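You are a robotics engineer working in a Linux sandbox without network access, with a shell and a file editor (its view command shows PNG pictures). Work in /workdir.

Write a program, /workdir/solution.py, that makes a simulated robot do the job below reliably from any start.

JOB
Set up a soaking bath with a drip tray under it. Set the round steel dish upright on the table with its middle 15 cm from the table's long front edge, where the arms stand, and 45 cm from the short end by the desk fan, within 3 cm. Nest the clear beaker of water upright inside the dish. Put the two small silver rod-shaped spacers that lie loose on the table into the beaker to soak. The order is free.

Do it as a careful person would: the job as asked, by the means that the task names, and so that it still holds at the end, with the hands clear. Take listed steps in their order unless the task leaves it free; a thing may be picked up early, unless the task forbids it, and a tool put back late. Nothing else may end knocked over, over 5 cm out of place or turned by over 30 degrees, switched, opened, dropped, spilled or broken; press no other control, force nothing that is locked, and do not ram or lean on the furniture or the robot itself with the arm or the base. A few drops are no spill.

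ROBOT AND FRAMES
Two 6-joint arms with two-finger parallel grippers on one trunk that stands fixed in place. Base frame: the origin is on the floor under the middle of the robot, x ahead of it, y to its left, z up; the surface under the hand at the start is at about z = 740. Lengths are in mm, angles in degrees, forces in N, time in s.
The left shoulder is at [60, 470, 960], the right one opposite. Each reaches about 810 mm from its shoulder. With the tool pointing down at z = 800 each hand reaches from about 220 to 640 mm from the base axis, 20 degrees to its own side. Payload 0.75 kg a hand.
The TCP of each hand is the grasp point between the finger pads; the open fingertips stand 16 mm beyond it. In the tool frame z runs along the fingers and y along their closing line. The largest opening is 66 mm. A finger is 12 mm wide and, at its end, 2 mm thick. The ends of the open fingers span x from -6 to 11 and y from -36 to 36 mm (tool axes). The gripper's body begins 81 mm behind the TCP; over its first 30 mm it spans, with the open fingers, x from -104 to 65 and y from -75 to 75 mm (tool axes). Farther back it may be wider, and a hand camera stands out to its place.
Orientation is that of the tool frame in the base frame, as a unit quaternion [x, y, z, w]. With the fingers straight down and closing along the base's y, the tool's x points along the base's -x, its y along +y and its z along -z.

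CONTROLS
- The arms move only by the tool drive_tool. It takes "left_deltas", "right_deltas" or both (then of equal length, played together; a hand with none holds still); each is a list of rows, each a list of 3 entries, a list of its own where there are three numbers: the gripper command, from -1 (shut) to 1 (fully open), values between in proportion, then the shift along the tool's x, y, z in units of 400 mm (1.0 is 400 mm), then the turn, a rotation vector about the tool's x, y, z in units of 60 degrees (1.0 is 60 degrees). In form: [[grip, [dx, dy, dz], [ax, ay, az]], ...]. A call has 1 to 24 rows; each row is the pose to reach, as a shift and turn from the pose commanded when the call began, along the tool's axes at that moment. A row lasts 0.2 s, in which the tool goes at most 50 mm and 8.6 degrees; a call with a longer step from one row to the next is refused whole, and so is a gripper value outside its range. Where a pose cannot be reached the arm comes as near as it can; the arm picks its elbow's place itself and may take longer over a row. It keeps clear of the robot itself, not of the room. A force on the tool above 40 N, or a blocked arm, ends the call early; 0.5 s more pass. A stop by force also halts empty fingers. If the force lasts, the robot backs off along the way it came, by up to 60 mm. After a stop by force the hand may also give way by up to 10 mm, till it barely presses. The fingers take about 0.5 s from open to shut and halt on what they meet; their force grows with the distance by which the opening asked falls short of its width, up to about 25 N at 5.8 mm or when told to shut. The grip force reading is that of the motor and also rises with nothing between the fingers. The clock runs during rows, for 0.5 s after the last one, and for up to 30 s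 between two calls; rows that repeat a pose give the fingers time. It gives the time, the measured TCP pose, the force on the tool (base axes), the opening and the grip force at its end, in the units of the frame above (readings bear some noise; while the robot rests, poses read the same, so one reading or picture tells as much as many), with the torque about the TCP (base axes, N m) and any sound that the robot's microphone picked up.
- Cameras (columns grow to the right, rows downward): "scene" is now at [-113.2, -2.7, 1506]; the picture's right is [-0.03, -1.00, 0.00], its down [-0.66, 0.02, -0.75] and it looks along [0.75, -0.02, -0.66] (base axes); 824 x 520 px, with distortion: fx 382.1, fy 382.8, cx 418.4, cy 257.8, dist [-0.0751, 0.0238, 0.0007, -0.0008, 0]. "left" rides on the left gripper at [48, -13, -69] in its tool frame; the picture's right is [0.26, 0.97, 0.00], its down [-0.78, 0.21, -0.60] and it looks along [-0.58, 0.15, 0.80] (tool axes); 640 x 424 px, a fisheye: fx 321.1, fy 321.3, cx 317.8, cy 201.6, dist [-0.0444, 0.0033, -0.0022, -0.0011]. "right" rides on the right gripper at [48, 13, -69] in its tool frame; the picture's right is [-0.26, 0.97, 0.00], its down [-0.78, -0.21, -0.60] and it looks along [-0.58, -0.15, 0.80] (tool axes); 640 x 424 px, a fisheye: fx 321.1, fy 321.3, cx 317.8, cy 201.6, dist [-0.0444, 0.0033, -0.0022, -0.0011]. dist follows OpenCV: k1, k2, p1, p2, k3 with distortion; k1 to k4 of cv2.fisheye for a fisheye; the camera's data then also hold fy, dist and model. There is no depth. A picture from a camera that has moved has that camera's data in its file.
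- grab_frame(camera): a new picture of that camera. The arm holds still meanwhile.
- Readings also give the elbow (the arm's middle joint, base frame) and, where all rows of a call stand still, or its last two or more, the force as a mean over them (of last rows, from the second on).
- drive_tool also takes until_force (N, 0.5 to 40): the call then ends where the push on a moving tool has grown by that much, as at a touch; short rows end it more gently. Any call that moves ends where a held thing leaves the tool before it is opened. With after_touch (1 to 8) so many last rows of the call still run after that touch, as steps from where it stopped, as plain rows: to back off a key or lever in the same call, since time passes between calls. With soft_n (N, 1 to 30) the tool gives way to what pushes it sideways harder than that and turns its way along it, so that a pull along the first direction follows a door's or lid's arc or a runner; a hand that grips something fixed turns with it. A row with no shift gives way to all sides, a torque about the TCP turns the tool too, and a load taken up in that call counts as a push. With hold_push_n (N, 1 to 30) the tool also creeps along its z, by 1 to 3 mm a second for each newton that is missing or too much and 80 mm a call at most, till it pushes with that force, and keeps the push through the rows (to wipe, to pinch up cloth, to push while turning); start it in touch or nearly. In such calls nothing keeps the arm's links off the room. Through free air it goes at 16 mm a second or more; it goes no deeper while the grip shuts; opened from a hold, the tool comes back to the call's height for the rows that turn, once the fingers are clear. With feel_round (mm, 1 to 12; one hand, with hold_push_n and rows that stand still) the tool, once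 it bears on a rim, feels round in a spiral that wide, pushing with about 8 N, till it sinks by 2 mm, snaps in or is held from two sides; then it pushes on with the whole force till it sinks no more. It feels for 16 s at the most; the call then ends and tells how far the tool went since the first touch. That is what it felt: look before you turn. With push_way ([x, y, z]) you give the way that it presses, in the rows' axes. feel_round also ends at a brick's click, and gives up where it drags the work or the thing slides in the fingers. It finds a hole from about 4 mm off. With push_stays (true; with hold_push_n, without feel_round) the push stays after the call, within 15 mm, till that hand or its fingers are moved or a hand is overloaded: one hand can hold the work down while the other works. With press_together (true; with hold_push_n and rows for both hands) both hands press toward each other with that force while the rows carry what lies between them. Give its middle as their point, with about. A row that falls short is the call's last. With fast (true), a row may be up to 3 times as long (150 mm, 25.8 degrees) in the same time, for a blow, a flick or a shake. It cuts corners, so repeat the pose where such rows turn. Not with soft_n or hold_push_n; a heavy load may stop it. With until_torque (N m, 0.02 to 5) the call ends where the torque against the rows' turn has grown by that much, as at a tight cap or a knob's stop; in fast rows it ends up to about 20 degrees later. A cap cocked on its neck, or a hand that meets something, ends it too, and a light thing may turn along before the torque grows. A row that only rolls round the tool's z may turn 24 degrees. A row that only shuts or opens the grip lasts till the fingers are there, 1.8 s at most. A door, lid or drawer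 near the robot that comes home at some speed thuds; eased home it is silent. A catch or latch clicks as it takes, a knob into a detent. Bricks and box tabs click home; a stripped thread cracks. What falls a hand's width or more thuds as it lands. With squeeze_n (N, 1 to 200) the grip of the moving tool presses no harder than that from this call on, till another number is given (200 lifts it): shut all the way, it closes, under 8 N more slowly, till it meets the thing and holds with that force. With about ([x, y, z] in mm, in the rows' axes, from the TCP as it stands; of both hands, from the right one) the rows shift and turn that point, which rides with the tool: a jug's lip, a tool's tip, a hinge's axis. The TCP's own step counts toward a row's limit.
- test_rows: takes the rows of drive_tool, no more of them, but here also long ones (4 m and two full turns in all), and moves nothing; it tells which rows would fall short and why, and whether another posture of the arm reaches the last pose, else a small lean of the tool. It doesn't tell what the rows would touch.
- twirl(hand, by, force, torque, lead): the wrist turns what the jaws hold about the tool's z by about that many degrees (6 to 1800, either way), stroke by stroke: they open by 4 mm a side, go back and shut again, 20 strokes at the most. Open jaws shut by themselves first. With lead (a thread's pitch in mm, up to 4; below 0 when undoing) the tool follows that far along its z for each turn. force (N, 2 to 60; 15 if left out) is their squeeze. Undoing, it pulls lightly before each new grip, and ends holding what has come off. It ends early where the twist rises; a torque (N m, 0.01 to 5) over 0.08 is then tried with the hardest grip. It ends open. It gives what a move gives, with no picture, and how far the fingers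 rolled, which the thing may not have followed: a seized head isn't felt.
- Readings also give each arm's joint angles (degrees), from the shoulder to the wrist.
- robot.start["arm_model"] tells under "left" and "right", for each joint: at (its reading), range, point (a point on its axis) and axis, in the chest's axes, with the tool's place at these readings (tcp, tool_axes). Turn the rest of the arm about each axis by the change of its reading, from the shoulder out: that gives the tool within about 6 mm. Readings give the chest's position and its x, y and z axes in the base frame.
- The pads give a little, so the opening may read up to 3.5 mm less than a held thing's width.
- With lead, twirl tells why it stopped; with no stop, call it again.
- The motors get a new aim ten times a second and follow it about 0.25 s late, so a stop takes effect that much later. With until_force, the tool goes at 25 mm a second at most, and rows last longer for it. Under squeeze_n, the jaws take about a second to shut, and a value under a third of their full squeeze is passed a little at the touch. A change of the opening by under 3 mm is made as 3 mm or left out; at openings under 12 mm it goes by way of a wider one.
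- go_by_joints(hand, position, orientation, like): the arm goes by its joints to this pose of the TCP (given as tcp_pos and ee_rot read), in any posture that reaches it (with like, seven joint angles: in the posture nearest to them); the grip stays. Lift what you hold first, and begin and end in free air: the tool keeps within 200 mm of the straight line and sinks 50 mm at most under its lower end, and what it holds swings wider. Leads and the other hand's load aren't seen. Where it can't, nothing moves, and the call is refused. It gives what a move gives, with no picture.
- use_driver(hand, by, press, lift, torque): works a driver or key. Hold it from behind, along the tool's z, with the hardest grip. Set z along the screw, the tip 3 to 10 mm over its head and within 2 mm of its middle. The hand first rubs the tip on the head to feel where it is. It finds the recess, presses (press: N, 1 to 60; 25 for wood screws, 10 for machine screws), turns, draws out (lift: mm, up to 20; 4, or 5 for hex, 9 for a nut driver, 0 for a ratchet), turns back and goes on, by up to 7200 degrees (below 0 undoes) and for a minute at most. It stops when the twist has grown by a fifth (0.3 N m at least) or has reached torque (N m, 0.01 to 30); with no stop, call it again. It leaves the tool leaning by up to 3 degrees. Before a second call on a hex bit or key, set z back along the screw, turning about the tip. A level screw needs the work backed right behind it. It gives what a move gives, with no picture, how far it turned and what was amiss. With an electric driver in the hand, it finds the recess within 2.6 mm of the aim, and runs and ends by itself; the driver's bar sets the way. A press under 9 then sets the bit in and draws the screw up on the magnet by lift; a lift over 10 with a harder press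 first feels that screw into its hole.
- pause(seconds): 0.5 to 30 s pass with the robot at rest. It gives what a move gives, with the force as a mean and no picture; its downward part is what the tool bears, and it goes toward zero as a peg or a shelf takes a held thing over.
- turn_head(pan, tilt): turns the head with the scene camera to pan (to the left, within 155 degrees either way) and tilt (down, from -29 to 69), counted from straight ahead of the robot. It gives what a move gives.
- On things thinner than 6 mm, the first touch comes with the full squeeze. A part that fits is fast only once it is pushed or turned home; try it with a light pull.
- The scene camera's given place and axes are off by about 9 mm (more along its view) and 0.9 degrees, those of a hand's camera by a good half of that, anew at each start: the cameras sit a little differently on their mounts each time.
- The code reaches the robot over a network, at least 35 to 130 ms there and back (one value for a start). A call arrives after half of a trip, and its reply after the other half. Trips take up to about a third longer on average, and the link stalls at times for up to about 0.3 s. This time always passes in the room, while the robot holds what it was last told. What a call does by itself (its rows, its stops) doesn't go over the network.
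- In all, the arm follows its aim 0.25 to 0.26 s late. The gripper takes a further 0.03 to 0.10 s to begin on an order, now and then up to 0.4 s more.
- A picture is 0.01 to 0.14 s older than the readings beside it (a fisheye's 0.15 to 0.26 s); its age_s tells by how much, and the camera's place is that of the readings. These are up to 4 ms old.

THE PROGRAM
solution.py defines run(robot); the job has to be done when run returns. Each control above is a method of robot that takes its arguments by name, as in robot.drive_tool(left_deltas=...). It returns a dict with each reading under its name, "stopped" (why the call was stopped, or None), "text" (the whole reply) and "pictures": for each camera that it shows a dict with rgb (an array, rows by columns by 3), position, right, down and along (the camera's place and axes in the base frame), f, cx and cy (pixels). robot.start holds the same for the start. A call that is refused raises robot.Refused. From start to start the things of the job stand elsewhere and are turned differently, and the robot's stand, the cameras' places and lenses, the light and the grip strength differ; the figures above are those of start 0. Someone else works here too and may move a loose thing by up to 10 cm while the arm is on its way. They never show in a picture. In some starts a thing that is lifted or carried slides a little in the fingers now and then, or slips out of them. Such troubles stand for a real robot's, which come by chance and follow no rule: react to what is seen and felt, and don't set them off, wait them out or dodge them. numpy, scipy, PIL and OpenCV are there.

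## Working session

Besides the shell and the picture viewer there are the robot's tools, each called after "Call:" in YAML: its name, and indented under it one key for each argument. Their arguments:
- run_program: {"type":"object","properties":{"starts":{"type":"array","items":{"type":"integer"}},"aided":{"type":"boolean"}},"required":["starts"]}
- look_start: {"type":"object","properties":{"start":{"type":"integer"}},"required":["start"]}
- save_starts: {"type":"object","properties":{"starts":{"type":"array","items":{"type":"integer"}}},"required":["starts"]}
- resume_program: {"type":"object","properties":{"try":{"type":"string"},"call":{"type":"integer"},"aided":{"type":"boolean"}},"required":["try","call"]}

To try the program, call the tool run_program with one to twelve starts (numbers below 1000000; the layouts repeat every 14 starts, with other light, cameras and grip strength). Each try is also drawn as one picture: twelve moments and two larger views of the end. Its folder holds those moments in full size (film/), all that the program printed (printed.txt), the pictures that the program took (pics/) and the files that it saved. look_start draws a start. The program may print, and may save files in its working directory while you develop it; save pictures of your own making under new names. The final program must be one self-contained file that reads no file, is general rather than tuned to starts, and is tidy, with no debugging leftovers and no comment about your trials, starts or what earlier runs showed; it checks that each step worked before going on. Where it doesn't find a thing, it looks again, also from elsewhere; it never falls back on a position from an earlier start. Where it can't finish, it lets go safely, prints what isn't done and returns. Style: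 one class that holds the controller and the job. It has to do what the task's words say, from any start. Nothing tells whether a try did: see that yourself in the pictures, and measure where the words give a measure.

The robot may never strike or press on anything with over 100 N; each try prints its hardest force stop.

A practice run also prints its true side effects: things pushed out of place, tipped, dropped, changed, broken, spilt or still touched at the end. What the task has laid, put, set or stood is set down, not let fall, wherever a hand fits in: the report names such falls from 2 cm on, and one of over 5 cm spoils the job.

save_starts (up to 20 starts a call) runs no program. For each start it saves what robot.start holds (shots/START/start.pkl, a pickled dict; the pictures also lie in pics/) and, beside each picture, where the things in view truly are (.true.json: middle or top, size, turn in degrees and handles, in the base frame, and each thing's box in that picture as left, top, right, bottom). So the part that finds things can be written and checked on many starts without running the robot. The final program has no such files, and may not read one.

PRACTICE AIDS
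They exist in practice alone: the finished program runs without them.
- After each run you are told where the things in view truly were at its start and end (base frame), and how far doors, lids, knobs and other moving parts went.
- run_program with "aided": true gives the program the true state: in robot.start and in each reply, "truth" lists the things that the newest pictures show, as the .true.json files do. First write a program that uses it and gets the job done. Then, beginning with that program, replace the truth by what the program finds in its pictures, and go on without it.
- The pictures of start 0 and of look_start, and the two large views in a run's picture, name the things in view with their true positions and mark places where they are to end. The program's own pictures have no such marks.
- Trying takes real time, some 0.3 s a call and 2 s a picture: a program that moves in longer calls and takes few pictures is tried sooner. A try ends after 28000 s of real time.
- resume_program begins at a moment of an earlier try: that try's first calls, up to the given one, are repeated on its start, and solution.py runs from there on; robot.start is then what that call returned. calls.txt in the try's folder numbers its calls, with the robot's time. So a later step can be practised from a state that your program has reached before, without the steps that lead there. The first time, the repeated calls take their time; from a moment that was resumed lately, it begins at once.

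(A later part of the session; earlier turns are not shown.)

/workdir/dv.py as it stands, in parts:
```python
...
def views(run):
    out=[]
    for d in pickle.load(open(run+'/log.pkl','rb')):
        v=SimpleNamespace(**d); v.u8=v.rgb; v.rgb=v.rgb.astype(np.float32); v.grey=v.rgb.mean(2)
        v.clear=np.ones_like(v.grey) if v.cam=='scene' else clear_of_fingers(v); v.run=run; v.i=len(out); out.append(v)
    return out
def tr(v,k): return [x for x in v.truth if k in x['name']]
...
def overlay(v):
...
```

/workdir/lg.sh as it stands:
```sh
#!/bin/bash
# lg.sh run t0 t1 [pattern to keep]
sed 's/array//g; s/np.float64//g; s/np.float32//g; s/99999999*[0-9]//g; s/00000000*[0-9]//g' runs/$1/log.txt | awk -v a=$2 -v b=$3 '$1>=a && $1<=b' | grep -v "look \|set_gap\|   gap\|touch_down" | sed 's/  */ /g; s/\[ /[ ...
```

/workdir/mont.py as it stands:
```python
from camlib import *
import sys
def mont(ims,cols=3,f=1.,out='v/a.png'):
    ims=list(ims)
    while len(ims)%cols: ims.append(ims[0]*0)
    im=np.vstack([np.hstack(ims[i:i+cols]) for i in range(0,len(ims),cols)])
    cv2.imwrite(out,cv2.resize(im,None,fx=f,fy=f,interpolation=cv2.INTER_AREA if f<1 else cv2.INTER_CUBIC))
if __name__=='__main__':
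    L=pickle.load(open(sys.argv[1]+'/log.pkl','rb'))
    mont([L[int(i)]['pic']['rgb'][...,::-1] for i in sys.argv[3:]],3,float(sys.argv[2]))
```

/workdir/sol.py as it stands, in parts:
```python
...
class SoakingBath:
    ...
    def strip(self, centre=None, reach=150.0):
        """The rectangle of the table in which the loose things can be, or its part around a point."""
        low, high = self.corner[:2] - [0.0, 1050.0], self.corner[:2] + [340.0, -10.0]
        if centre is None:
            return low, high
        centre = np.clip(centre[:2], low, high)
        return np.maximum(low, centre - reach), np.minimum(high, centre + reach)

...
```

```bash
cd /workdir && for r in 4 5; do echo == $r; grep -n "stopped" runs/010_start$r/log.txt | cut -c1-260; ./lg.sh 010_start$r 0 330 " = |TRUE|stopped|>> (grip|let_go|carry|rec)" 150 | head -60; done; cat runs/010_start4/calls.txt | head -5
```

```text
== 4
29.4 = (([203.8, 20. , 740. ]), -179.1839842016568)
34.4 = (([343.4, 470.7, 740. ]), 90.47149374123006)
34.4 = [203.8 470.7 740. ] [353.8 20.8 740. ] {'dish': ([349.7, 165.4, 782. ])}
38.2 = (([351.1, 165.8, 782.4]), ([351.2, 165.9, 782. ]), '0.84 0.78 0.03', None) [([351.0, 171.0, 761.0], 0)]
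61.3 = {'dish': ([351.1, 165.8, 782.4]), 'beaker': ([308.4, -147.3, 835. ])} [(([433.3, -202.5, 742.8]), -54.0, (0.99)), (([391.1, -141.8, 742.8]), -5
67.2 = (([310.2, -143.5, 835.1]), ([310.2, -143.5, 835. ]), '0.91 0.85 0.85', 74.) [([317.0, -138.0, 787.0], 0)]
69.7 = (([310.1, -143.5, 835.6]), ([310.3, -143.5, 835.1]), '0.90 0.85 0.85', 74.) [([317.0, -138.0, 787.0], 0)]
69.7 >> carry beaker
74.4 = (([316.5, -141. , 834.7]), ([316. , -140.9, 835.6]), '0.66 0.55 0.55', 74.) [([317.0, -138.0, 787.0], 0)]
77.8 >> grip
79.3 TRUE [('dish', [351.0, 171.0, 761.0], -96.0, 0), ('beaker', [314.0, -135.0, 789.0], -91.0, 3), ('spacer', [446.0, -197.0, 743.0], 128.0, 0), ('sp
83.3 >> let_go
91.5 TRUE [('dish', [351.0, 171.0, 761.0], -96.0, 0), ('beaker', [294.0, -243.0, 787.0], -91.0, 0), ('spacer', [446.0, -197.0, 743.0], 128.0, 0), ('sp
95.8 = (([287.3, -246.8, 832.5]), ([286.9, -246.7, 835.1]), '0.78 0.72 0.72', 87.0) [([294.0, -243.0, 787.0], 0)]
99.4 = [441.9 -196.4 742.8] -52.0 1.14 [([446.0, -197.0, 743.0], 128.0), ([403.0, -140.0, 743.0], -55.0)]
101.5 = [446.8 -195.7 742.8] -52.0 1.08 [([446.0, -197.0, 743.0], 128.0), ([403.0, -140.0, 743.0], -55.0)]
106.7 >> grip
108.0 TRUE [('dish', [351.0, 171.0, 761.0], -96.0, 0), ('beaker', [294.0, -243.0, 787.0], -91.0, 0), ('spacer', [449.0, -196.0, 743.0], 130.0, 1), ('s
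115.3 = (([292.7, -243.7, 834.9]), ([293.2, -244.6, 832.5]), '0.59 0.49 0.49', 87.0) [([294.0, -243.0, 787.0], 0)]
117.2 = (([294.9, -243.9, 835.3]), ([295. , -244.1, 834.9]), '0.45 0.34 0.34', 87.0) [([294.0, -243.0, 787.0], 0)]
124.5 TRUE [('dish', [351.0, 171.0, 761.0], -96.0, 0), ('beaker', [294.0, -243.0, 787.0], -90.0, 0), ('spacer', [290.0, -249.0, 747.0], 130.0, 60), ('
126.5 = [399.5 -140.7 742.8] -56.0 1.14 [([290.0, -249.0, 747.0], 130.0), ([403.0, -140.0, 743.0], -55.0)]
128.7 = [402.8 -141.4 742.8] -50.0 1.17 [([290.0, -249.0, 747.0], 130.0), ([403.0, -140.0, 743.0], -55.0)]
133.8 >> grip
134.7 TRUE [('dish', [351.0, 171.0, 761.0], -96.0, 0), ('beaker', [294.0, -243.0, 787.0], -90.0, 0), ('spacer', [290.0, -249.0, 747.0], 130.0, 60), ('
141.8 = (([292.4, -243.3, 835.8]), ([292.5, -243.6, 834.9]), '0.62 0.55 0.55', 87.0) [([294.0, -243.0, 787.0], 0)]
144.8 = (([294.3, -243.4, 836. ]), ([294.3, -243.5, 835.8]), '0.46 0.35 0.35', 92.) [([294.0, -243.0, 787.0], 0)]
152.2 TRUE [('dish', [351.0, 171.0, 761.0], -96.0, 0), ('beaker', [293.0, -243.0, 787.0], -91.0, 0), ('spacer', [290.0, -249.0, 747.0], 129.0, 60), ('
155.8 = (([285.5, -246.8, 834. ]), ([285.3, -246.7, 835.1]), '0.79 0.74 0.74', 83.) [([293.0, -243.0, 787.0], 0)]
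160.1 = (([351.1, 165.9, 782.4]), ([351.1, 165.9, 782.4]), '0.86 0.78 0.03', None) [([351.0, 171.0, 761.0], 0)]
160.1 >> carry dish
164.4 = (([348.5, 161.3, 782.4]), ([348.5, 161.3, 782.4]), '0.33 0.33 0.08', 138.0) [([351.0, 171.0, 761.0], 0)]
168.9 >> grip
170.3 TRUE [('dish', [354.0, 166.0, 762.0], -96.0, 1), ('beaker', [293.0, -243.0, 787.0], -91.0, 0)]
174.8 >> let_go
184.4 TRUE [('dish', [362.0, 28.0, 761.0], -97.0, 0), ('beaker', [293.0, -243.0, 787.0], -91.0, 0)]
189.9 = (([359.6, 19.9, 783.1]), ([359.8, 19.9, 782.4]), '0.85 0.71 0.00', 32.) [([362.0, 28.0, 761.0], 0)]
196.4 = (([357.1, 17.7, 772.6]), ([353.7, 17. , 782.1]), '0.87 0.69 0.00', 36.0) [([362.0, 28.0, 761.0], 0)]
199.2 = (([284.7, -247.3, 835.1]), ([284.7, -247.3, 835.1]), '0.95 0.91 0.91', 83.) [([293.0, -243.0, 787.0], 0)]
199.2 >> carry beaker
202.9 = (([291.3, -244.8, 834.5]), ([291. , -244.8, 835.1]), '0.68 0.57 0.57', 90.0) [([293.0, -243.0, 787.0], 0)]
206.3 >> grip
207.8 TRUE [('dish', [362.0, 28.0, 761.0], -97.0, 0), ('beaker', [287.0, -239.0, 789.0], -81.0, 3)]
218.4 = (([359.3, 23.2, 778.3]), ([361.1, 23.3, 772.6]), '0.40 0.30 0.01', 36.0) [([362.0, 28.0, 761.0], 0)]
218.4 >> let_go
227.1 TRUE [('dish', [362.0, 28.0, 761.0], -97.0, 0), ('beaker', [353.0, 26.0, 801.0], -80.0, 0)]
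229.5 = (([356.2, 17.1, 774.7]), ([354. , 17.4, 782.1]), '0.88 0.77 0.05', 36.0) [([362.0, 28.0, 761.0], 0)]
269.5 >> recover
273.3 = (([355.9, 17.1, 774.7]), ([353.8, 17.4, 782.1]), '0.87 0.75 0.04', 36.0) [([362.0, 28.0, 761.0], 0)]
316.6 >> recover
320.4 = (([356.2, 17.3, 774.4]), ([353.9, 17.6, 782.1]), '0.90 0.78 0.03', 36.0) [([362.0, 28.0, 761.0], 0)]
== 5
29.6 = (([301.5, 19.5, 740. ]), 179.27836016348246)
34.7 = (([441.5, 418.7, 740. ]), 89.24908520326662)
34.7 = [301.5 418.7 740. ] [450.9 -31.4 740. ] {'dish': ([451.3, 71.1, 782. ])}
38.6 = (([449.7, 70.6, 784.6]), ([450.5, 70.7, 782. ]), '1.00 0.86 0.05', 117.0) [([449.0, 69.0, 761.0], 0)]
62.4 = {'dish': ([449.7, 70.6, 784.6]), 'beaker': ([504.2, -242. , 835. ])} [(([507.1, -170.4, 742.8]), -52.0, (1.2)), (([420.5, -251.1, 742.8]), -22.
68.3 = (([503.4, -238.7, 836.6]), ([503.8, -238.7, 835. ]), '1.00 0.93 0.93', -6.8) [([508.0, -238.0, 787.0], 0)]
70.9 = (([502.8, -239. , 835.6]), ([502.6, -238.9, 836.6]), '1.00 0.92 0.92', -24.6) [([508.0, -238.0, 787.0], 0)]
70.9 >> carry beaker
77.5 = (([501.6, -237.6, 836.8]), ([502. , -238.1, 835.6]), '0.74 0.66 0.66', -6.8) [([508.0, -238.0, 787.0], 0)]
80.9 >> grip
82.3 TRUE [('dish', [449.0, 69.0, 761.0], 167.0, 0), ('beaker', [502.0, -234.0, 788.0], 173.0, 2), ('spacer', [424.0, -248.0, 743.0], -22.0, 0), ('spa
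88.3 >> let_go
96.5 TRUE [('dish', [449.0, 69.0, 761.0], 167.0, 0), ('beaker', [491.0, -396.0, 787.0], 174.0, 0), ('spacer', [424.0, -248.0, 743.0], -22.0, 0), ('spa
102.3 = (([487.4, -394.7, 834.6]), ([487. , -394.7, 836.6]), '0.87 0.81 0.81', -6.8) [([491.0, -396.0, 787.0], 0)]
105.9 = [503.6 -169.4 744.3] -56.0 1.22 [([424.0, -248.0, 743.0], -22.0), ([508.0, -168.0, 743.0], -53.0)]
108.0 = [504.5 -168.2 744.3] -52.0 1.16 [([424.0, -248.0, 743.0], -22.0), ([508.0, -168.0, 743.0], -53.0)]
116.0 >> grip
116.8 TRUE [('dish', [449.0, 69.0, 761.0], 167.0, 0), ('beaker', [491.0, -396.0, 787.0], 174.0, 0), ('spacer', [424.0, -248.0, 743.0], -22.0, 0), ('sp
124.5 = (([485.4, -394.8, 835.5]), ([485.6, -395.2, 834.6]), '0.61 0.61 0.61', None) [([491.0, -396.0, 787.0], 0)]
128.7 = (([485.3, -395.2, 835.5]), ([485.3, -395.2, 835.5]), '0.46 0.42 0.42', 135.0) [([491.0, -396.0, 787.0], 0)]
136.1 TRUE [('dish', [449.0, 69.0, 761.0], 167.0, 0), ('beaker', [490.0, -396.0, 787.0], 174.0, 0), ('spacer', [424.0, -248.0, 743.0], -22.0, 0), ('sp
147.7 = [420.3 -245.8 744.3] -22.0 0.82 [([424.0, -248.0, 743.0], -22.0), ([491.0, -393.0, 747.0], -56.0)]
149.8 = [420.2 -246.7 744.3] -22.0 0.88 [([424.0, -248.0, 743.0], -22.0), ([491.0, -393.0, 747.0], -56.0)]
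156.2 >> grip
157.6 TRUE [('dish', [449.0, 69.0, 761.0], 167.0, 0), ('beaker', [490.0, -396.0, 787.0], 174.0, 0), ('spacer', [426.0, -245.0, 745.0], -22.0, 32), ('s
164.8 = (([488.1, -394.1, 835.2]), ([488.2, -394.1, 835.5]), '0.53 0.49 0.49', -9.4) [([490.0, -396.0, 787.0], 0)]
166.7 = (([489.1, -394.5, 832.6]), ([490.5, -395.3, 835.2]), '0.47 0.47 0.47', None) [([490.0, -396.0, 787.0], 0)]
178.4 TRUE [('dish', [449.0, 69.0, 761.0], 167.0, 0), ('beaker', [490.0, -395.0, 787.0], 174.0, 0), ('spacer', [495.0, -372.0, 747.0], -13.0, 120), ('
188.2 = (([486. , -394.1, 835.6]), ([485.7, -394. , 836.6]), '0.93 0.87 0.87', -12.2) [([490.0, -395.0, 787.0], 0)]
194.5 = (([450.2, 70.8, 784.2]), ([450.1, 70.8, 784.6]), '1.00 0.86 0.05', 119.) [([449.0, 69.0, 761.0], 0)]
194.5 >> carry dish
198.9 = (([449.6, 67.5, 780. ]), ([446.2, 69.1, 784.2]), '0.44 0.37 0.10', 108.0) [([449.0, 69.0, 761.0], 0)]
202.3 >> grip
203.7 TRUE [('dish', [449.0, 69.0, 761.0], 167.0, 0), ('beaker', [490.0, -395.0, 787.0], 174.0, 0)]
211.2 >> let_go
220.8 TRUE [('dish', [452.0, -34.0, 761.0], 166.0, 0), ('beaker', [490.0, -395.0, 787.0], 174.0, 0)]
226.3 = (([452.6, -30.9, 782.9]), ([451.7, -30.6, 784.6]), '1.00 0.79 0.08', 117.0) [([452.0, -34.0, 761.0], 0)]
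233.1 = (([449.4, -36.8, 786.9]), ([450.7, -36.6, 783.6]), '0.87 0.68 0.03', 117.0) [([452.0, -34.0, 761.0], 0)]
236.7 = (([486. , -394.6, 836.1]), ([485.9, -394.5, 836.6]), '1.00 0.94 0.94', -9.4) [([490.0, -395.0, 787.0], 0)]
236.7 >> carry beaker
241.0 = (([485.1, -393.7, 836.1]), ([485.1, -393.7, 836.1]), '0.67 0.61 0.61', None) [([490.0, -395.0, 787.0], 0)]
244.6 >> grip
245.9 TRUE [('dish', [452.0, -34.0, 761.0], 166.0, 0), ('beaker', [484.0, -392.0, 789.0], -178.0, 3)]
256.5 = (([447.6, -35.1, 786. ]), ([447.3, -35. , 786.9]), '0.42 0.34 0.12', 24.0) [([452.0, -34.0, 761.0], 0)]
256.5 >> let_go
264.0 TRUE [('dish', [452.0, -34.0, 761.0], 166.0, 0), ('beaker', [450.0, -32.0, 801.0], -177.0, 0)]
267.1 = (([449.2, -37.3, 787. ]), ([450.6, -37. , 783.6]), '0.87 0.67 0.07', 24.0) [([452.0, -34.0, 761.0], 0)]
301.9 >> recover
305.9 = (([449.1, -36.6, 787.6]), ([450.8, -36.2, 783.6]), '0.92 0.70 0.06', 117.0) [([452.0, -34.0, 761.0], 0)]
1 2.4 s drive_tool
2 4.6 s drive_tool
3 4.7 s grab_frame
4 6.9 s drive_tool
5 6.9 s grab_frame
```

```bash
cd /workdir && ls runs/010_start4; awk '{print $4,$5,$6,$7}' runs/010_start4/calls.txt | sort | uniq -c; cat runs/010_start4/printed.txt | head -20; for r in 4 5; do python3 - <<E
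import re,numpy as np
for l in open('runs/010_start$r/log.txt'):
    m=re.search(r' F \[(.*?)\]',l)
    if m:
        f=np.array(eval(m.group(1)))
        if np.linalg.norm(f)>16: print(l.strip()[:170])
E
echo; done
```

```text
calls.txt
film
film.png
log.pkl
log.txt
pics
printed.txt
solution.py
    220 drive_tool   
    151 grab_frame   
Trying again: the beaker was not found.
Trying again: the beaker was not found.
Trying again: the beaker was not found.
Trying again: the beaker was not found.
Trying again: the beaker was not found.
6.9 l move [ 260.  140. 1010.] err [1.3 1.4 1.1] [-0.5 -0.1 -0.2] gap 66.0 F [-7.1, 13.8, -5.7]
8.9 l move [370. 130. 950.] err [-0.1  0.1  0.9] [ 0.   0.1 -0.3] gap 66.0 F [-12.5, 12.8, -2.8]
11.1 l move [360. 290. 940.] err [ 0.3  0.7 -2.1] [-0.1  0.6  0.1] gap 66.0 F [13.4, -9.3, -0.7]
16.4 l move [275. 110. 980.] err [0.7 0.8 0.5] [-0.  -0.2  0.2] gap 66.0 F [-8.2, 14.4, -4.5]
18.2 l move [375. 110. 980.] err [-2.2 -1.9 -0.6] [0.1 0.2 0.1] gap 66.0 F [-13.7, 15.1, -4.9]
20.6 l move [375. 310. 980.] err [-0.8 -2.6  0. ] [-0.5  0.2  0.3] gap 66.0 F [13.7, -8.8, 1.6]
29.4 l move [240.2  45.  980. ] err [ 0.1  1.1 -0.4] [ 0.  -0.3  0.4] gap 66.0 F [-5.8, 17.6, -5.3]
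38.2 l move [319.7 165.4 977. ] err [1.7 1.3 0.1] [0.1 0.2 0.3] gap 66.0 F [-8.8, 12.8, -5.0]
46.1 r move [ 370. -130.  950.] err [1.1 1.1 0.4] [ 0.1 -0.2  0. ] gap 66.0 F [-11.3, -11.3, -2.1]
53.3 r move [ 328.8 -110.   980. ] err [ 0.8 -0.1 -1.2] [-0.4  0.2 -0.2] gap 66.0 F [-11.0, -12.3, -4.3]
55.2 r move [ 428.8 -110.   980. ] err [ 0.2 -1.4 -1.6] [-0.3  0.3 -0.1] gap 66.0 F [-16.0, -15.0, -5.8]
57.6 r move [ 428.8 -310.   980. ] err [-0.9 -0.5 -2.9] [0.  0.8 0.2] gap 66.0 F [15.5, 7.2, 1.6]
87.0 r move [ 271.6 -274.9  816.2] err [0.3 0.1 3. ] [ 0.2 -0.1  0.1] gap 2.8 F [-0.9, 0.5, 16.1]
99.4 r move [ 435.  -205.   883.8] err [-0.   0.6 -0.6] [-0.   0.2  0.2] gap 24.2 F [-13.8, -8.4, -0.6]
126.5 r move [ 392.8 -144.3  883.8] err [-0.3 -0.3 -1. ] [-0.1 -0.2 -0.2] gap 24.0 F [-11.6, -11.5, -0.8]
138.1 r move [ 364.4 -181.4  804.6] err [ 0.8 -1.9 -0.9] [ 0.1 -0.1 -0. ] gap 4.4 F [11.5, 10.6, -6.3]
160.1 l move [321.1 165.8 977.4] err [-0.8  1.1  1.7] [-0.2  0.2  0.1] gap 66.0 F [-8.7, 12.5, -5.2]
179.9 l move [318.4  77.4 765.8] err [ 1.5 -0.5  7.2] [-0.2 -0.6 -0.3] gap 2.8 F [-9.3, 16.3, 16.7]
189.9 l move [323.8  20.8 977.4] err [2.1 0.2 1.4] [-0.1 -0.8  0.3] gap 65.8 F [-11.4, 22.7, -6.4]
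196.4 r move [315.5  -3.1 974. ] err [-0.5  0.3 -5.5] [-0.9 -0.1 -0.1] gap 66.0 F [-9.0, -18.9, -5.0]
218.4 r move [341.9 -12.7 884.5] err [-1.9 -0.1 -3.1] [-0.4 -0.2 -0. ] gap 3.8 F [-10.9, -20.4, -2.5]
229.5 r move [327.1  17.7 967.6] err [-0.3 -1.7  1.9] [ 0.3 -0.3 -0.1] gap 65.8 F [-13.3, -25.8, -8.1]
231.0 r move [357.1   4.5 958.6] err [-2.9 -0.1 -1.3] [-0.4 -0.   0.2] gap 65.8 F [12.8, 23.0, 3.2]
235.3 r move [ 328.8 -110.   980. ] err [0.4 0.7 1.7] [ 0.2 -0.2  0.2] gap 65.8 F [-10.4, -12.3, -4.6]
237.5 r move [352.   13.4 944.6] err [-0.1 -2.1 -2.1] [-0.7 -0.   0. ] gap 65.8 F [-11.4, -18.5, -2.5]
245.0 r move [ 428.8 -310.   980. ] err [1.2 0.8 2.8] [ 0.6 -0.7  0. ] gap 65.8 F [14.7, 6.6, 0.8]
258.8 r move [ 462.2 -222.5  980. ] err [0.7 2.  3.8] [-0.2 -0.4 -0.2] gap 65.8 F [-14.5, -10.2, -5.6]
260.8 r move [ 362.2 -222.5  980. ] err [-2.9  1.8 -2.1] [-0.1  0.4 -0.2] gap 65.8 F [13.3, 9.4, 2.3]
265.6 r move [262.2  -2.5 980. ] err [-0.4 -3.7  0.5] [-0.1 -0.3 -0. ] gap 65.8 F [-8.1, -19.7, -4.9]
267.5 r move [343.6 -30.  974.5] err [-5.7  2.8 -7.7] [-0.7  0.8 -0.1] gap 65.8 F [12.6, 19.9, 2.2]
269.5 r move [440.2 -27.4 974.4] err [ 0.8 -1.6 -0.4] [-0.7 -0.6 -0.1] gap 65.8 F [-18.3, -20.4, -7.8]
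274.8 r move [357.1   4.5 958.6] err [-2.3  1.7 -8.1] [-0.7  0.6 -0.1] gap 65.8 F [14.0, 24.3, 2.2]
279.2 r move [ 328.8 -110.   980. ] err [-2.2 -2.2  0.5] [ 0.3 -0.3 -0.2] gap 65.8 F [-10.7, -12.5, -3.9]
281.4 r move [352.9  13.6 944.6] err [ 4.6 -4.9 -0.3] [-0.9 -0.6  0.1] gap 65.8 F [-11.9, -19.7, -3.8]
285.6 r move [440.3  -1.6 942.2] err [ 2.7 -2.6  0.3] [-0.7 -0.8  0. ] gap 65.8 F [-14.0, -18.4, -2.9]
288.9 r move [ 428.8 -310.   980. ] err [ 0.1 -4.7  1.2] [-0.2 -0.2  0.2] gap 65.8 F [15.0, 6.8, 0.1]
302.6 r move [ 462.2 -222.5  980. ] err [-1.6  0.2  1.5] [-0.6 -0.5  0. ] gap 65.8 F [-14.6, -10.2, -5.3]
304.6 r move [ 362.2 -222.5  980. ] err [ 0.2  3.1 -3.4] [-0.   0.6 -0.1] gap 65.8 F [13.1, 9.4, 1.9]
309.4 r move [262.2  -2.5 980. ] err [-1.7  0.3  0.6] [-0.1 -0.2  0.2] gap 65.8 F [-8.1, -20.6, -6.1]
312.0 r move [354.5   1.8 944.6] err [-4.   4.7 -0.1] [ 0.3 -0.1  0.4] gap 65.8 F [-12.0, -18.0, -3.2]
314.6 r move [343.6 -30.  974.5] err [ 0.2 -1.1 -8.6] [-1.5 -0.4 -0.7] gap 65.8 F [10.7, 18.7, 0.6]
316.6 r move [440.2 -27.4 974.4] err [-1.8  0.4 -1.1] [ 0.2  0.1 -0.6] gap 65.8 F [-19.9, -20.8, -7.0]
321.9 r move [357.1   4.5 958.6] err [ 0.6 -0.2 -7.9] [-0.6  0.4 -0.2] gap 65.8 F [14.1, 22.3, 2.3]
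326.3 r move [ 328.8 -110.   980. ] err [0.3 0.9 2.4] [ 0.2 -0.2 -0.3] gap 65.8 F [-10.4, -12.8, -4.1]
328.5 r move [351.6  13.  944.6] err [ 3.8 -3.1 -1.6] [-0.7 -1.  -0.1] gap 65.8 F [-11.5, -20.5, -4.4]
349.7 r move [ 462.2 -222.5  980. ] err [0.1 0.7 4.1] [-0.3 -0.6  0.1] gap 65.8 F [-13.8, -9.9, -5.5]
351.7 r move [ 362.2 -222.5  980. ] err [ 0.1  3.8 -1.7] [ 0.1  0.5 -0.3] gap 65.8 F [13.5, 9.7, 2.1]
356.6 r move [262.2  -2.5 980. ] err [-2.1 -2.6 -2.4] [-0.2 -0.5 -0.2] gap 65.8 F [-7.2, -18.6, -4.8]
359.2 r move [354.8   1.9 944.6] err [-4.7  1.7 -2.2] [-0.2  0.1  0.8] gap 65.8 F [-10.9, -17.3, -2.1]
361.8 r move [343.6 -30.  974.5] err [-0.2 -1.4 -7.4] [-1.5 -0.2 -0.4] gap 65.8 F [11.4, 18.8, 2.2]
363.7 r move [440.2 -27.4 974.4] err [-1.5  1.  -0.2] [ 0.4  0.3 -0.2] gap 65.8 F [-18.5, -21.5, -7.7]
367.5 r move [326.2  17.3 969.4] err [-0.2  0.4 -1.6] [-0.4 -0.4  0.1] gap 65.8 F [-12.1, -23.9, -7.0]
369.0 r move [357.1   4.5 958.6] err [-1.3 -1.6 -5.9] [-0.9  0.3 -0.3] gap 65.8 F [14.0, 23.9, 2.6]
373.4 r move [ 328.8 -110.   980. ] err [1.3 1.  2. ] [ 0.4  0.  -0.2] gap 65.8 F [-10.6, -12.9, -4.0]
375.6 r move [351.5  13.6 944.6] err [ 3.  -3.  -1.5] [-0.7 -0.8  0.1] gap 65.8 F [-11.9, -19.8, -3.9]
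379.8 r move [440.   -1.6 942.2] err [ 3.  -1.4  1.3] [-0.8 -0.7  0. ] gap 65.8 F [-15.4, -19.3, -2.5]
383.1 r move [ 428.8 -310.   980. ] err [ 3.2 -2.3  0.6] [-0.2  0.   0. ] gap 65.8 F [15.2, 6.6, 0.1]
396.9 r move [ 462.2 -222.5  980. ] err [-0.9  0.2  2.4] [-0.6 -0.6  0. ] gap 65.8 F [-15.5, -10.1, -4.5]
398.9 r move [ 362.2 -222.5  980. ] err [-0.4  3.8 -2.4] [-0.1  0.3 -0.1] gap 65.8 F [13.5, 9.4, 1.7]
403.8 r move [262.2  -2.5 980. ] err [-1.3 -1.5 -0.3] [-0.1 -0.3  0.1] gap 65.8 F [-7.5, -19.6, -6.3]
405.6 r move [343.6 -30.  974.5] err [-5.6  2.3 -6.6] [-0.7  0.8  0. ] gap 65.8 F [11.6, 20.5, 1.8]
407.6 r move [440.2 -27.4 974.4] err [ 0.3 -1.6 -1.2] [-0.7 -0.7 -0.1] gap 65.8 F [-19.9, -22.1, -6.5]
413.0 r move [357.1   4.5 958.6] err [-0.6  2.9 -5. ] [-0.4  0.4 -0.1] gap 65.8 F [13.8, 23.8, 3.6]
415.3 r move [ 228.8 -110.   980. ] err [-0.1 -0.5  1. ] [ 0.3 -0.2 -0.3] gap 65.8 F [7.9, 14.8, 0.0]
417.4 r move [ 328.8 -110.   980. ] err [-2.2  0.6  0.5] [ 0.2  0.3 -0. ] gap 65.8 F [-9.7, -12.5, -4.4]
419.7 r move [352.1  12.9 944.6] err [ 2.8 -4.8 -2.1] [-1.1 -0.9  0.2] gap 65.8 F [-11.1, -18.4, -2.1]
423.9 r move [440.1  -1.4 942.2] err [1.4 2.8 0.6] [ 0.4  0.1 -0.1] gap 65.8 F [-14.8, -19.4, -3.3]
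441.2 r move [ 462.2 -222.5  980. ] err [0.4 1.  3.3] [-0.4 -0.8  0. ] gap 65.8 F [-14.9, -10.5, -4.5]
443.2 r move [ 362.2 -222.5  980. ] err [ 1.   0.1 -2.9] [-0.3  0.2 -0.1] gap 65.8 F [13.8, 9.3, 1.5]
448.1 r move [262.2  -2.5 980. ] err [ 0.6 -1.4  0. ] [-0.4 -0.9 -0. ] gap 65.8 F [-7.0, -19.8, -5.2]
450.0 r move [343.6 -30.  974.5] err [-1.5  1.4 -7.7] [-1.2  0.1 -0.1] gap 65.8 F [13.0, 20.5, 3.8]
452.1 r move [440.2 -27.4 974.4] err [-3.6 -0.3  0.8] [-0.3  0.1  0.1] gap 65.8 F [-19.5, -23.0, -7.5]
458.9 l move [326.2  16.9 969.4] err [-1.8 -0.  -0.7] [ 0.5 -0.2  0.5] gap 65.8 F [-11.5, 22.9, -6.2]

7.0 l move [ 260.  140. 1010.] err [-0.3 -0.3  2.5] [-0.3 -0.3  0. ] gap 66.1 F [-7.6, 14.4, -6.9]
9.0 l move [370. 130. 950.] err [-1.7 -1.3  0. ] [-0.3 -0.2  0.1] gap 66.1 F [-12.3, 14.1, -4.1]
11.2 l move [360. 290. 940.] err [-1.2 -1.2  2.2] [-0.3  0.3  0.1] gap 66.1 F [14.5, -9.2, 1.4]
14.7 l move [175. 110. 980.] err [ 1.1  0.  -0.8] [-0.2 -0.2  0. ] gap 66.1 F [-3.8, 14.8, -4.8]
16.5 l move [275. 110. 980.] err [0.8 0.4 0.7] [-0.2 -0.2  0.2] gap 66.1 F [-9.6, 14.7, -5.3]
18.3 l move [375. 110. 980.] err [ 1.  -1.3 -0.2] [-0.1 -0.  -0.1] gap 66.1 F [-14.9, 15.1, -6.3]
20.8 l move [375. 310. 980.] err [ 1.1  0.1 -2.1] [-0.4  0.4  0.1] gap 66.1 F [14.6, -8.2, 3.0]
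29.6 l move [333.   44.5 980. ] err [-0.   0.   0.1] [ 0.5 -0.1  0.4] gap 66.1 F [-12.3, 21.9, -7.3]
38.6 l move [421.3  71.1 977. ] err [ 1.  -0.9  0.5] [0.1 0.2 0.4] gap 66.1 F [-21.6, 24.1, -9.3]
47.6 r move [ 370. -130.  950.] err [ 0.4  3.1 -1.4] [ 0.  -0.3  0.1] gap 66.1 F [-11.8, -12.8, -1.5]
52.9 r move [ 326.5 -110.   980. ] err [1.5 0.2 0.4] [-0.4 -0.4  0.2] gap 66.1 F [-10.5, -14.5, -4.7]
54.7 r move [ 426.5 -110.   980. ] err [-1.5  0.7  0.1] [0.1 0.1 0.1] gap 66.1 F [-18.0, -15.6, -7.4]
56.4 r move [ 499.7 -129.6  974.9] err [-0.6  0.4 -1.5] [ 0.2  0.2 -0.3] gap 66.1 F [-19.7, -13.3, -4.4]
60.5 r move [ 426.5 -310.   980. ] err [ 2.1 -0.8 -0.2] [0.4 0.  0.1] gap 66.1 F [17.6, 5.3, 1.5]
68.3 r move [ 512.2 -242.   945. ] err [-2.3  2.   1.3] [0.4 0.6 0.3] gap 66.1 F [-19.5, -8.4, -4.5]
70.9 r move [ 511.4 -238.7  946.6] err [-0.6  1.3  0.2] [ 0.   0.1 -0.3] gap 66.1 F [-18.0, -9.0, -3.4]
76.3 r move [ 469.7 -247.4  890. ] err [-2.8  0.9 -3.7] [-0.5  0.4  0.3] gap 31.9 F [14.8, 7.0, -3.5]
84.9 r move [ 467.8 -244.   835.5] err [-2.7  0.6 -3.3] [ 0.1  0.9 -0.1] gap 2.5 F [17.5, 9.1, -6.0]
88.3 r move [ 457.3 -405.9  835.5] err [0.5 1.6 0.2] [ 0.1 -0.2  0.1] gap 2.5 F [15.5, 2.7, -6.0]
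105.9 r move [ 508.9 -172.8  883.8] err [ 2.1  2.  -1.8] [0.4 0.4 0.1] gap 23.5 F [-20.1, -13.4, -1.4]
116.0 r move [ 506.2 -170.7  749.6] err [1.3 1.1 8.3] [ 0.2 -0.1 -0.3] gap 24.6 F [-5.3, -2.7, 15.0]
120.8 r move [ 495.9 -300.1  805.6] err [-0.5  0.5  1.8] [ 0.6  0.2 -0.4] gap 4.8 F [18.6, 7.3, -5.3]
124.5 r move [ 489.1 -397.2  870.6] err [ 0.5  0.7 -0.5] [ 0.3 -0.2 -0.1] gap 4.8 F [17.5, 2.6, -3.0]
156.2 r move [ 417.4 -245.6  753.6] err [-0.9  0.6  3.5] [-0.2  0.1  0.4] gap 23.5 F [-7.4, -4.1, 13.6]
194.5 l move [419.7  70.6 979.6] err [ 0.7  1.  -0.2] [ 0.3  0.1 -0.1] gap 66.1 F [-20.4, 24.5, -9.5]
197.5 l move [390.7 152.  885.6] err [-2.1 -1.9 -2.6] [ 0.4  0.7 -0.1] gap 31.9 F [13.1, -13.4, -2.1]
205.1 l move [405.7 125.6 790.6] err [-0.4  0.7 -5.3] [0.3 0.4 0.1] gap 2.5 F [8.4, -8.5, -13.0]
206.3 l move [405.7 125.6 790.6] err [-3.   1.8 -5.4] [0.7 0.7 0.2] gap 2.5 F [13.1, -11.3, -12.8]
210.0 l move [410.4  25.1 790.6] err [-0.3  3.2 -5.2] [0.7 0.4 0.2] gap 2.5 F [-13.7, 18.5, 0.2]
216.3 l move [410.4  25.1 766.6] err [ 0.9 -1.2  8.2] [-0.3 -0.2  0.1] gap 2.5 F [-9.1, 11.4, 13.2]
217.4 l move [411.3  23.9 773.8] err [-0.1 -0.1  1.2]  gap 2.5 F [-13.2, 18.5, 5.2]
220.8 l move [400.8  36.2 832.1] err [ 0.6 -0.9  6.1]  gap 32.5 F [13.5, -16.1, -6.4]
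223.6 l move [390.9  47.8 890. ] err [ 1.5 -0.6  2.3]  gap 32.5 F [13.4, -15.9, -3.6]
226.3 l move [388.3  10.4 966.6] err [0.1 2.  0.6] [ 0.2 -0.3 -0. ] gap 66.1 F [-12.6, 17.9, -5.1]
233.1 r move [404.7 -51.  973.2] err [ 2.1 -1.4 -1. ] [-1.  -0.1 -0.2] gap 66.1 F [-15.7, -18.6, -5.9]
236.7 r move [ 494.  -394.1  945.6] err [0.7 0.2 0.2] [ 0.5 -0.  -0.4] gap 66.1 F [-16.7, -2.1, -3.2]
239.8 r move [ 465.5 -421.8  890.1] err [ 1.6  1.2 -0.6] [0.2 0.2 0.3] gap 31.9 F [16.5, 1.9, -2.6]
251.7 r move [ 441.4 -188.7  835.9] err [-0.6 -2.4 -1.9] [-0.4 -0.  -0.6] gap 2.5 F [-14.3, -10.9, -0.9]
256.5 r move [428.9 -63.8 883.9] err [ 0.4  0.4 -3.3] [-0.2  0.1 -0.5] gap 2.5 F [-18.2, -20.5, -3.4]
267.1 r move [401.4 -56.9 977.2] err [ 2.3 -0.4  0.7] [-0.4 -0.8 -0.2] gap 66.1 F [17.9, 19.8, 2.8]
268.6 r move [447.1 -48.2 959.7] err [ 1.3  0.5 -0.6] [-0.1 -0.3  0.2] gap 66.1 F [-20.0, -20.3, -6.8]
270.8 r move [ 326.5 -110.   980. ] err [0.3 0.5 2.2] [ 0.3 -0.5  0.1] gap 66.1 F [11.0, 14.6, 0.9]
272.8 r move [ 426.5 -110.   980. ] err [-3.5  0.4  0.8] [ 0.1 -0.1  0.5] gap 66.1 F [-13.2, -11.1, -3.2]
274.6 r move [ 499.7 -129.6  974.9] err [-0.9 -0.3  0.7] [ 0.1  0.3 -0. ] gap 66.1 F [-19.7, -14.5, -4.3]
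277.1 r move [ 526.5 -310.   980. ] err [ 0.1 -1.7  0.1] [0.  0.2 0.1] gap 66.1 F [21.5, 8.0, 1.9]
279.1 r move [ 426.5 -310.   980. ] err [ 0.9 -3.9  2.3] [ 0.3 -0.4  0.2] gap 66.1 F [16.7, 6.7, 2.3]
287.9 r move [ 559.9 -492.5  980. ] err [ 2.9  2.5 -2.7] [-0.1 -0.1 -0.2] gap 66.1 F [-21.2, 0.9, -5.2]
291.2 r move [ 530.2 -237.3  974.2] err [-0.9  0.4  2.4] [-0.2 -0.4  0.1] gap 66.1 F [-18.3, -8.8, -3.8]
293.1 r move [ 459.9 -222.5  980. ] err [ 0.3  0.9 -3.1] [-0.1  0.6 -0.2] gap 66.1 F [18.7, 9.7, 1.7]
295.1 r move [ 359.9 -222.5  980. ] err [ 0.2 -0.5  1.3] [-0.4 -0.5  0.2] gap 66.1 F [14.7, 9.9, 2.3]
297.8 r move [341.4 -30.1 974.5] err [ 0.2  1.8 -0.3] [-0.8 -0.9  0.2] gap 66.1 F [-11.7, -17.4, -5.3]
299.8 r move [438.  -27.4 974.4] err [-5.   5.5 -0.3] [-0.1  0.1 -0.3] gap 66.1 F [-21.7, -23.1, -8.0]
301.9 r move [489.6 -67.2 949.3] err [-1.1 -0.4 -6.4] [-0.5  0.6 -0.3] gap 66.1 F [19.3, 17.6, 0.7]
307.4 r move [447.1 -48.2 959.7] err [0.4 1.5 3.4] [ 0.5 -0.2  0.1] gap 66.1 F [-20.2, -19.2, -7.4]
309.6 r move [ 326.5 -110.   980. ] err [ 3.8 -2.3  2.7] [-0.2 -1.2  0.3] gap 66.1 F [12.2, 14.5, 0.5]
311.7 r move [ 426.5 -110.   980. ] err [-2.6 -0.5  3.2] [ 0.4 -0.2  0.1] gap 66.1 F [-18.0, -15.4, -5.8]
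313.5 r move [ 499.7 -129.6  974.9] err [0.3 0.7 0.7] [ 0.   0.1 -0.2] gap 66.1 F [-17.3, -13.0, -4.8]
320.5 r move [ 426.5 -310.   980. ] err [ 1.6 -2.6  0.1] [ 0.2 -0.5  0.4] gap 66.1 F [16.9, 5.6, 2.2]
329.2 r move [ 559.9 -492.5  980. ] err [ 0.5  0.5 -0.9] [ 0.2  0.1 -0.3] gap 66.1 F [-21.6, 0.4, -6.5]
332.2 r move [ 530.2 -237.3  974.2] err [-3.1  0.7  0.4] [-0.2  0.1 -0.1] gap 66.1 F [-17.6, -9.4, -3.3]
334.1 r move [ 459.9 -222.5  980. ] err [-1.2  0.8 -4.5] [0.1 0.3 0.3] gap 66.1 F [18.3, 9.7, 0.7]
336.1 r move [ 359.9 -222.5  980. ] err [ 2.9 -0.4  4.5] [ 0.  -0.6  0. ] gap 66.1 F [13.8, 9.6, 2.0]
338.8 r move [341.4 -30.1 974.5] err [2.6 0.9 2.2] [-0.7 -0.7 -0.2] gap 66.1 F [-11.9, -18.0, -5.4]
340.8 r move [438.  -27.4 974.4] err [0.8 1.1 3.2] [ 0.  -0.1 -0.1] gap 66.1 F [-20.8, -23.0, -8.1]
342.8 r move [489.6 -67.2 949.3] err [ 0.3  0.9 -7.3] [-0.7  0.7  0.1] gap 66.1 F [19.4, 18.0, 1.3]
348.4 r move [447.1 -48.2 959.7] err [ 0.7 -1.4  7.2] [ 0.4 -0.3 -0.1] gap 66.1 F [-19.8, -20.4, -7.2]
350.5 r move [ 326.5 -110.   980. ] err [ 0.6 -0.6  0.5] [-0.1 -0.1 -0.1] gap 66.1 F [13.2, 15.0, 2.3]
352.6 r move [ 426.5 -110.   980. ] err [0.4 1.5 1.1] [ 0.5 -0.4  0.1] gap 66.1 F [-17.4, -15.6, -6.6]
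354.4 r move [ 499.7 -129.6  974.9] err [-0.   3.3 -0.7] [ 0.4 -0.2 -0.1] gap 66.1 F [-16.6, -12.0, -2.6]
357.1 r move [ 526.5 -310.   980. ] err [-1.9 -3.  -3.7] [-0.2  0.6  0.1] gap 66.1 F [17.9, 6.0, 0.0]
359.1 r move [ 426.5 -310.   980. ] err [ 1.9 -2.3  1.8] [ 0.1 -0.3  0. ] gap 66.1 F [16.8, 5.7, 2.1]
365.8 r move [ 459.9 -492.5  980. ] err [-0.2 -0.8  0.8] [0.4 0.4 0.1] gap 66.1 F [-15.3, 0.2, -4.9]
367.9 r move [ 559.9 -492.5  980. ] err [-1.3 -1.7  0.2] [ 0.3  0.1 -0.4] gap 66.1 F [-20.9, 0.8, -6.2]
370.9 r move [ 530.2 -237.3  974.2] err [-0.9  1.6  1.3] [-0.3 -0.1  0.2] gap 66.1 F [-17.5, -10.0, -3.8]
372.8 r move [ 459.9 -222.5  980. ] err [ 1.3  4.3 -3.9] [ 0.3  0.1 -0.3] gap 66.1 F [19.0, 10.2, 1.2]
374.8 r move [ 359.9 -222.5  980. ] err [ 0.3 -0.1  1.1] [-0.1 -0.5  0.1] gap 66.1 F [14.3, 9.6, 1.4]
377.4 r move [341.4 -30.1 974.5] err [ 0.4 -3.8 -0.9] [-1.  -0.6  0.2] gap 66.1 F [-12.0, -16.5, -5.3]
379.4 r move [438.  -27.4 974.4] err [-2.9  3.7  0.1] [ 0.1 -0.1 -0.3] gap 66.1 F [-20.5, -23.2, -8.7]
381.7 r move [489.6 -67.2 949.3] err [ 0.2  0.3 -6.9] [-0.2  0.5 -0.3] gap 66.1 F [19.1, 17.4, -0.1]
385.7 r move [400.9 -56.7 977.6] err [ 0.3  0.3 -1.2] [ 0.1 -0.1  0.1] gap 66.1 F [-13.4, -17.4, -6.7]
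389.5 r move [ 326.5 -110.   980. ] err [-1.4  1.7 -1.6] [ 0.2 -0.3  0.1] gap 66.1 F [10.2, 13.3, -0.1]
391.6 r move [ 426.5 -110.   980. ] err [-2.2 -0.7 -0.1] [ 0.2 -0.1 -0. ] gap 66.1 F [-17.7, -14.2, -6.6]
393.4 r move [ 499.7 -129.6  974.9] err [-1.9  1.4 -0.8] [0.  0.2 0.2] gap 66.1 F [-14.2, -9.7, -2.1]
395.8 r move [ 526.5 -310.   980. ] err [ 1.5 -2.8 -0.7] [ 0.1 -0.1  0. ] gap 66.1 F [18.6, 6.1, 0.2]
397.9 r move [ 426.5 -310.   980. ] err [ 2.  -4.2  3.6] [ 0.3 -0.6  0. ] gap 66.1 F [16.7, 6.0, 1.5]
406.7 r move [ 559.9 -492.5  980. ] err [ 1.  -0.7 -2.5] [ 0.2  0.2 -0.1] gap 66.1 F [-21.3, 0.8, -5.6]
409.7 r move [ 530.2 -237.3  974.2] err [-1.2  0.6  0.2] [-0.3 -0.1  0.2] gap 66.1 F [-17.8, -9.1, -4.6]
411.6 r move [ 459.9 -222.5  980. ] err [ 0.8  3.9 -4. ] [ 0.4  0.1 -0.1] gap 66.1 F [17.7, 10.3, 1.1]
413.6 r move [ 359.9 -222.5  980. ] err [ 0.2 -0.3  3.1] [-0.3 -0.3  0.1] gap 66.1 F [13.5, 9.3, 1.9]
416.2 r move [341.4 -30.1 974.5] err [-1.6 -4.5  2.6] [-0.4 -0.5  0.1] gap 66.1 F [-11.8, -18.0, -5.4]
418.2 r move [438.  -27.4 974.4] err [-5.4  3.5 -1.4] [-0.   0.1  0. ] gap 66.1 F [-21.1, -22.8, -8.4]
420.3 r move [489.6 -67.2 949.3] err [ 0.4  3.  -6.6] [-0.4  0.9 -0.1] gap 66.1 F [18.2, 17.1, 1.0]
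424.3 r move [401.3 -56.8 977.3] err [-0.  -0.3  0.5] [-0.4  0.2  0. ] gap 66.1 F [-14.7, -18.1, -6.5]
425.9 r move [447.1 -48.2 959.7] err [-0.5 -0.2  0.1] [-0.4  0.3 -0.1] gap 66.1 F [-20.1, -19.8, -7.3]
428.1 r move [ 326.5 -110.   980. ] err [ 3.   1.7 -3.5] [-0.2 -0.  -0.1] gap 66.1 F [12.5, 15.3, -0.4]
430.1 r move [ 426.5 -110.   980. ] err [-2.8 -0.9 -0.9] [0.1 0.2 0.1] gap 66.1 F [-13.3, -11.8, -4.0]
432.0 r move [ 499.7 -129.6  974.9] err [ 0.5  0.5 -1. ] [ 0. -0. -0.] gap 66.1 F [-20.7, -12.9, -4.2]
434.5 r move [ 526.5 -310.   980. ] err [-2.2 -1.9 -2.6] [-0.1  0.4  0.1] gap 66.1 F [21.0, 8.4, 0.8]
436.6 r move [ 426.5 -310.   980. ] err [ 1.2 -0.8  1.2] [ 0.2 -0.4  0.1] gap 66.1 F [17.3, 5.4, 1.9]
445.7 r move [ 559.9 -492.5  980. ] err [-1.2 -0.1  1. ] [ 0.4  0.4 -0.1] gap 66.1 F [-21.4, 2.3, -6.0]
452.6 r move [ 359.9 -222.5  980. ] err [-0.2  0.1  3.5] [-0.  -0.5  0.3] gap 66.1 F [12.7, 9.6, 1.8]
455.4 r move [341.4 -30.1 974.5] err [ 2.2 -3.1 -2.5] [-0.5 -0.6  0. ] gap 66.1 F [-10.4, -18.0, -5.0]
459.5 r move [489.6 -67.2 949.3] err [-0.8  1.1 -7.5] [-0.5  0.7 -0.1] gap 66.1 F [18.5, 17.7, 0.6]
466.6 l move [386.7   4.9 968.7] err [-0.1 -0.5 -3.3] [ 0.5  0.2 -0.1] gap 66.1 F [-13.9, 22.4, -6.1]
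```

```bash
cd /workdir && for r in 1 4 5 3 11; do grep "look" runs/010_start$r/log.txt | awk '{print $1,$3,$4,$5}' > /tmp/l$r.txt; done; python3 - <<'E'
from dv import *
ims=[]
for r in (1,4,5,3,11):
    V=views(f'runs/010_start{r}')
    c=[v for v in V if v.tag=='inspect' and v.cam=='right' and any(b['centre'][2]>795 for b in tr(v,'beaker'))]
    print(r,[(v.i,round(v.time)) for v in c[:4]])
    ims.append(overlay(c[1]) if 0 else c[1].u8[...,::-1])
    if r==1: ims.append(c[0].u8[...,::-1])
mont(ims,3,0.9)
E
```

```text
1 [(155, 452), (156, 454), (157, 456), (158, 458)]
4 [(43, 230), (44, 231), (45, 233), (46, 235)]
5 [(43, 267), (44, 269), (45, 271), (46, 273)]
3 [(43, 260), (44, 261)]
11 [(79, 357), (80, 359)]
```

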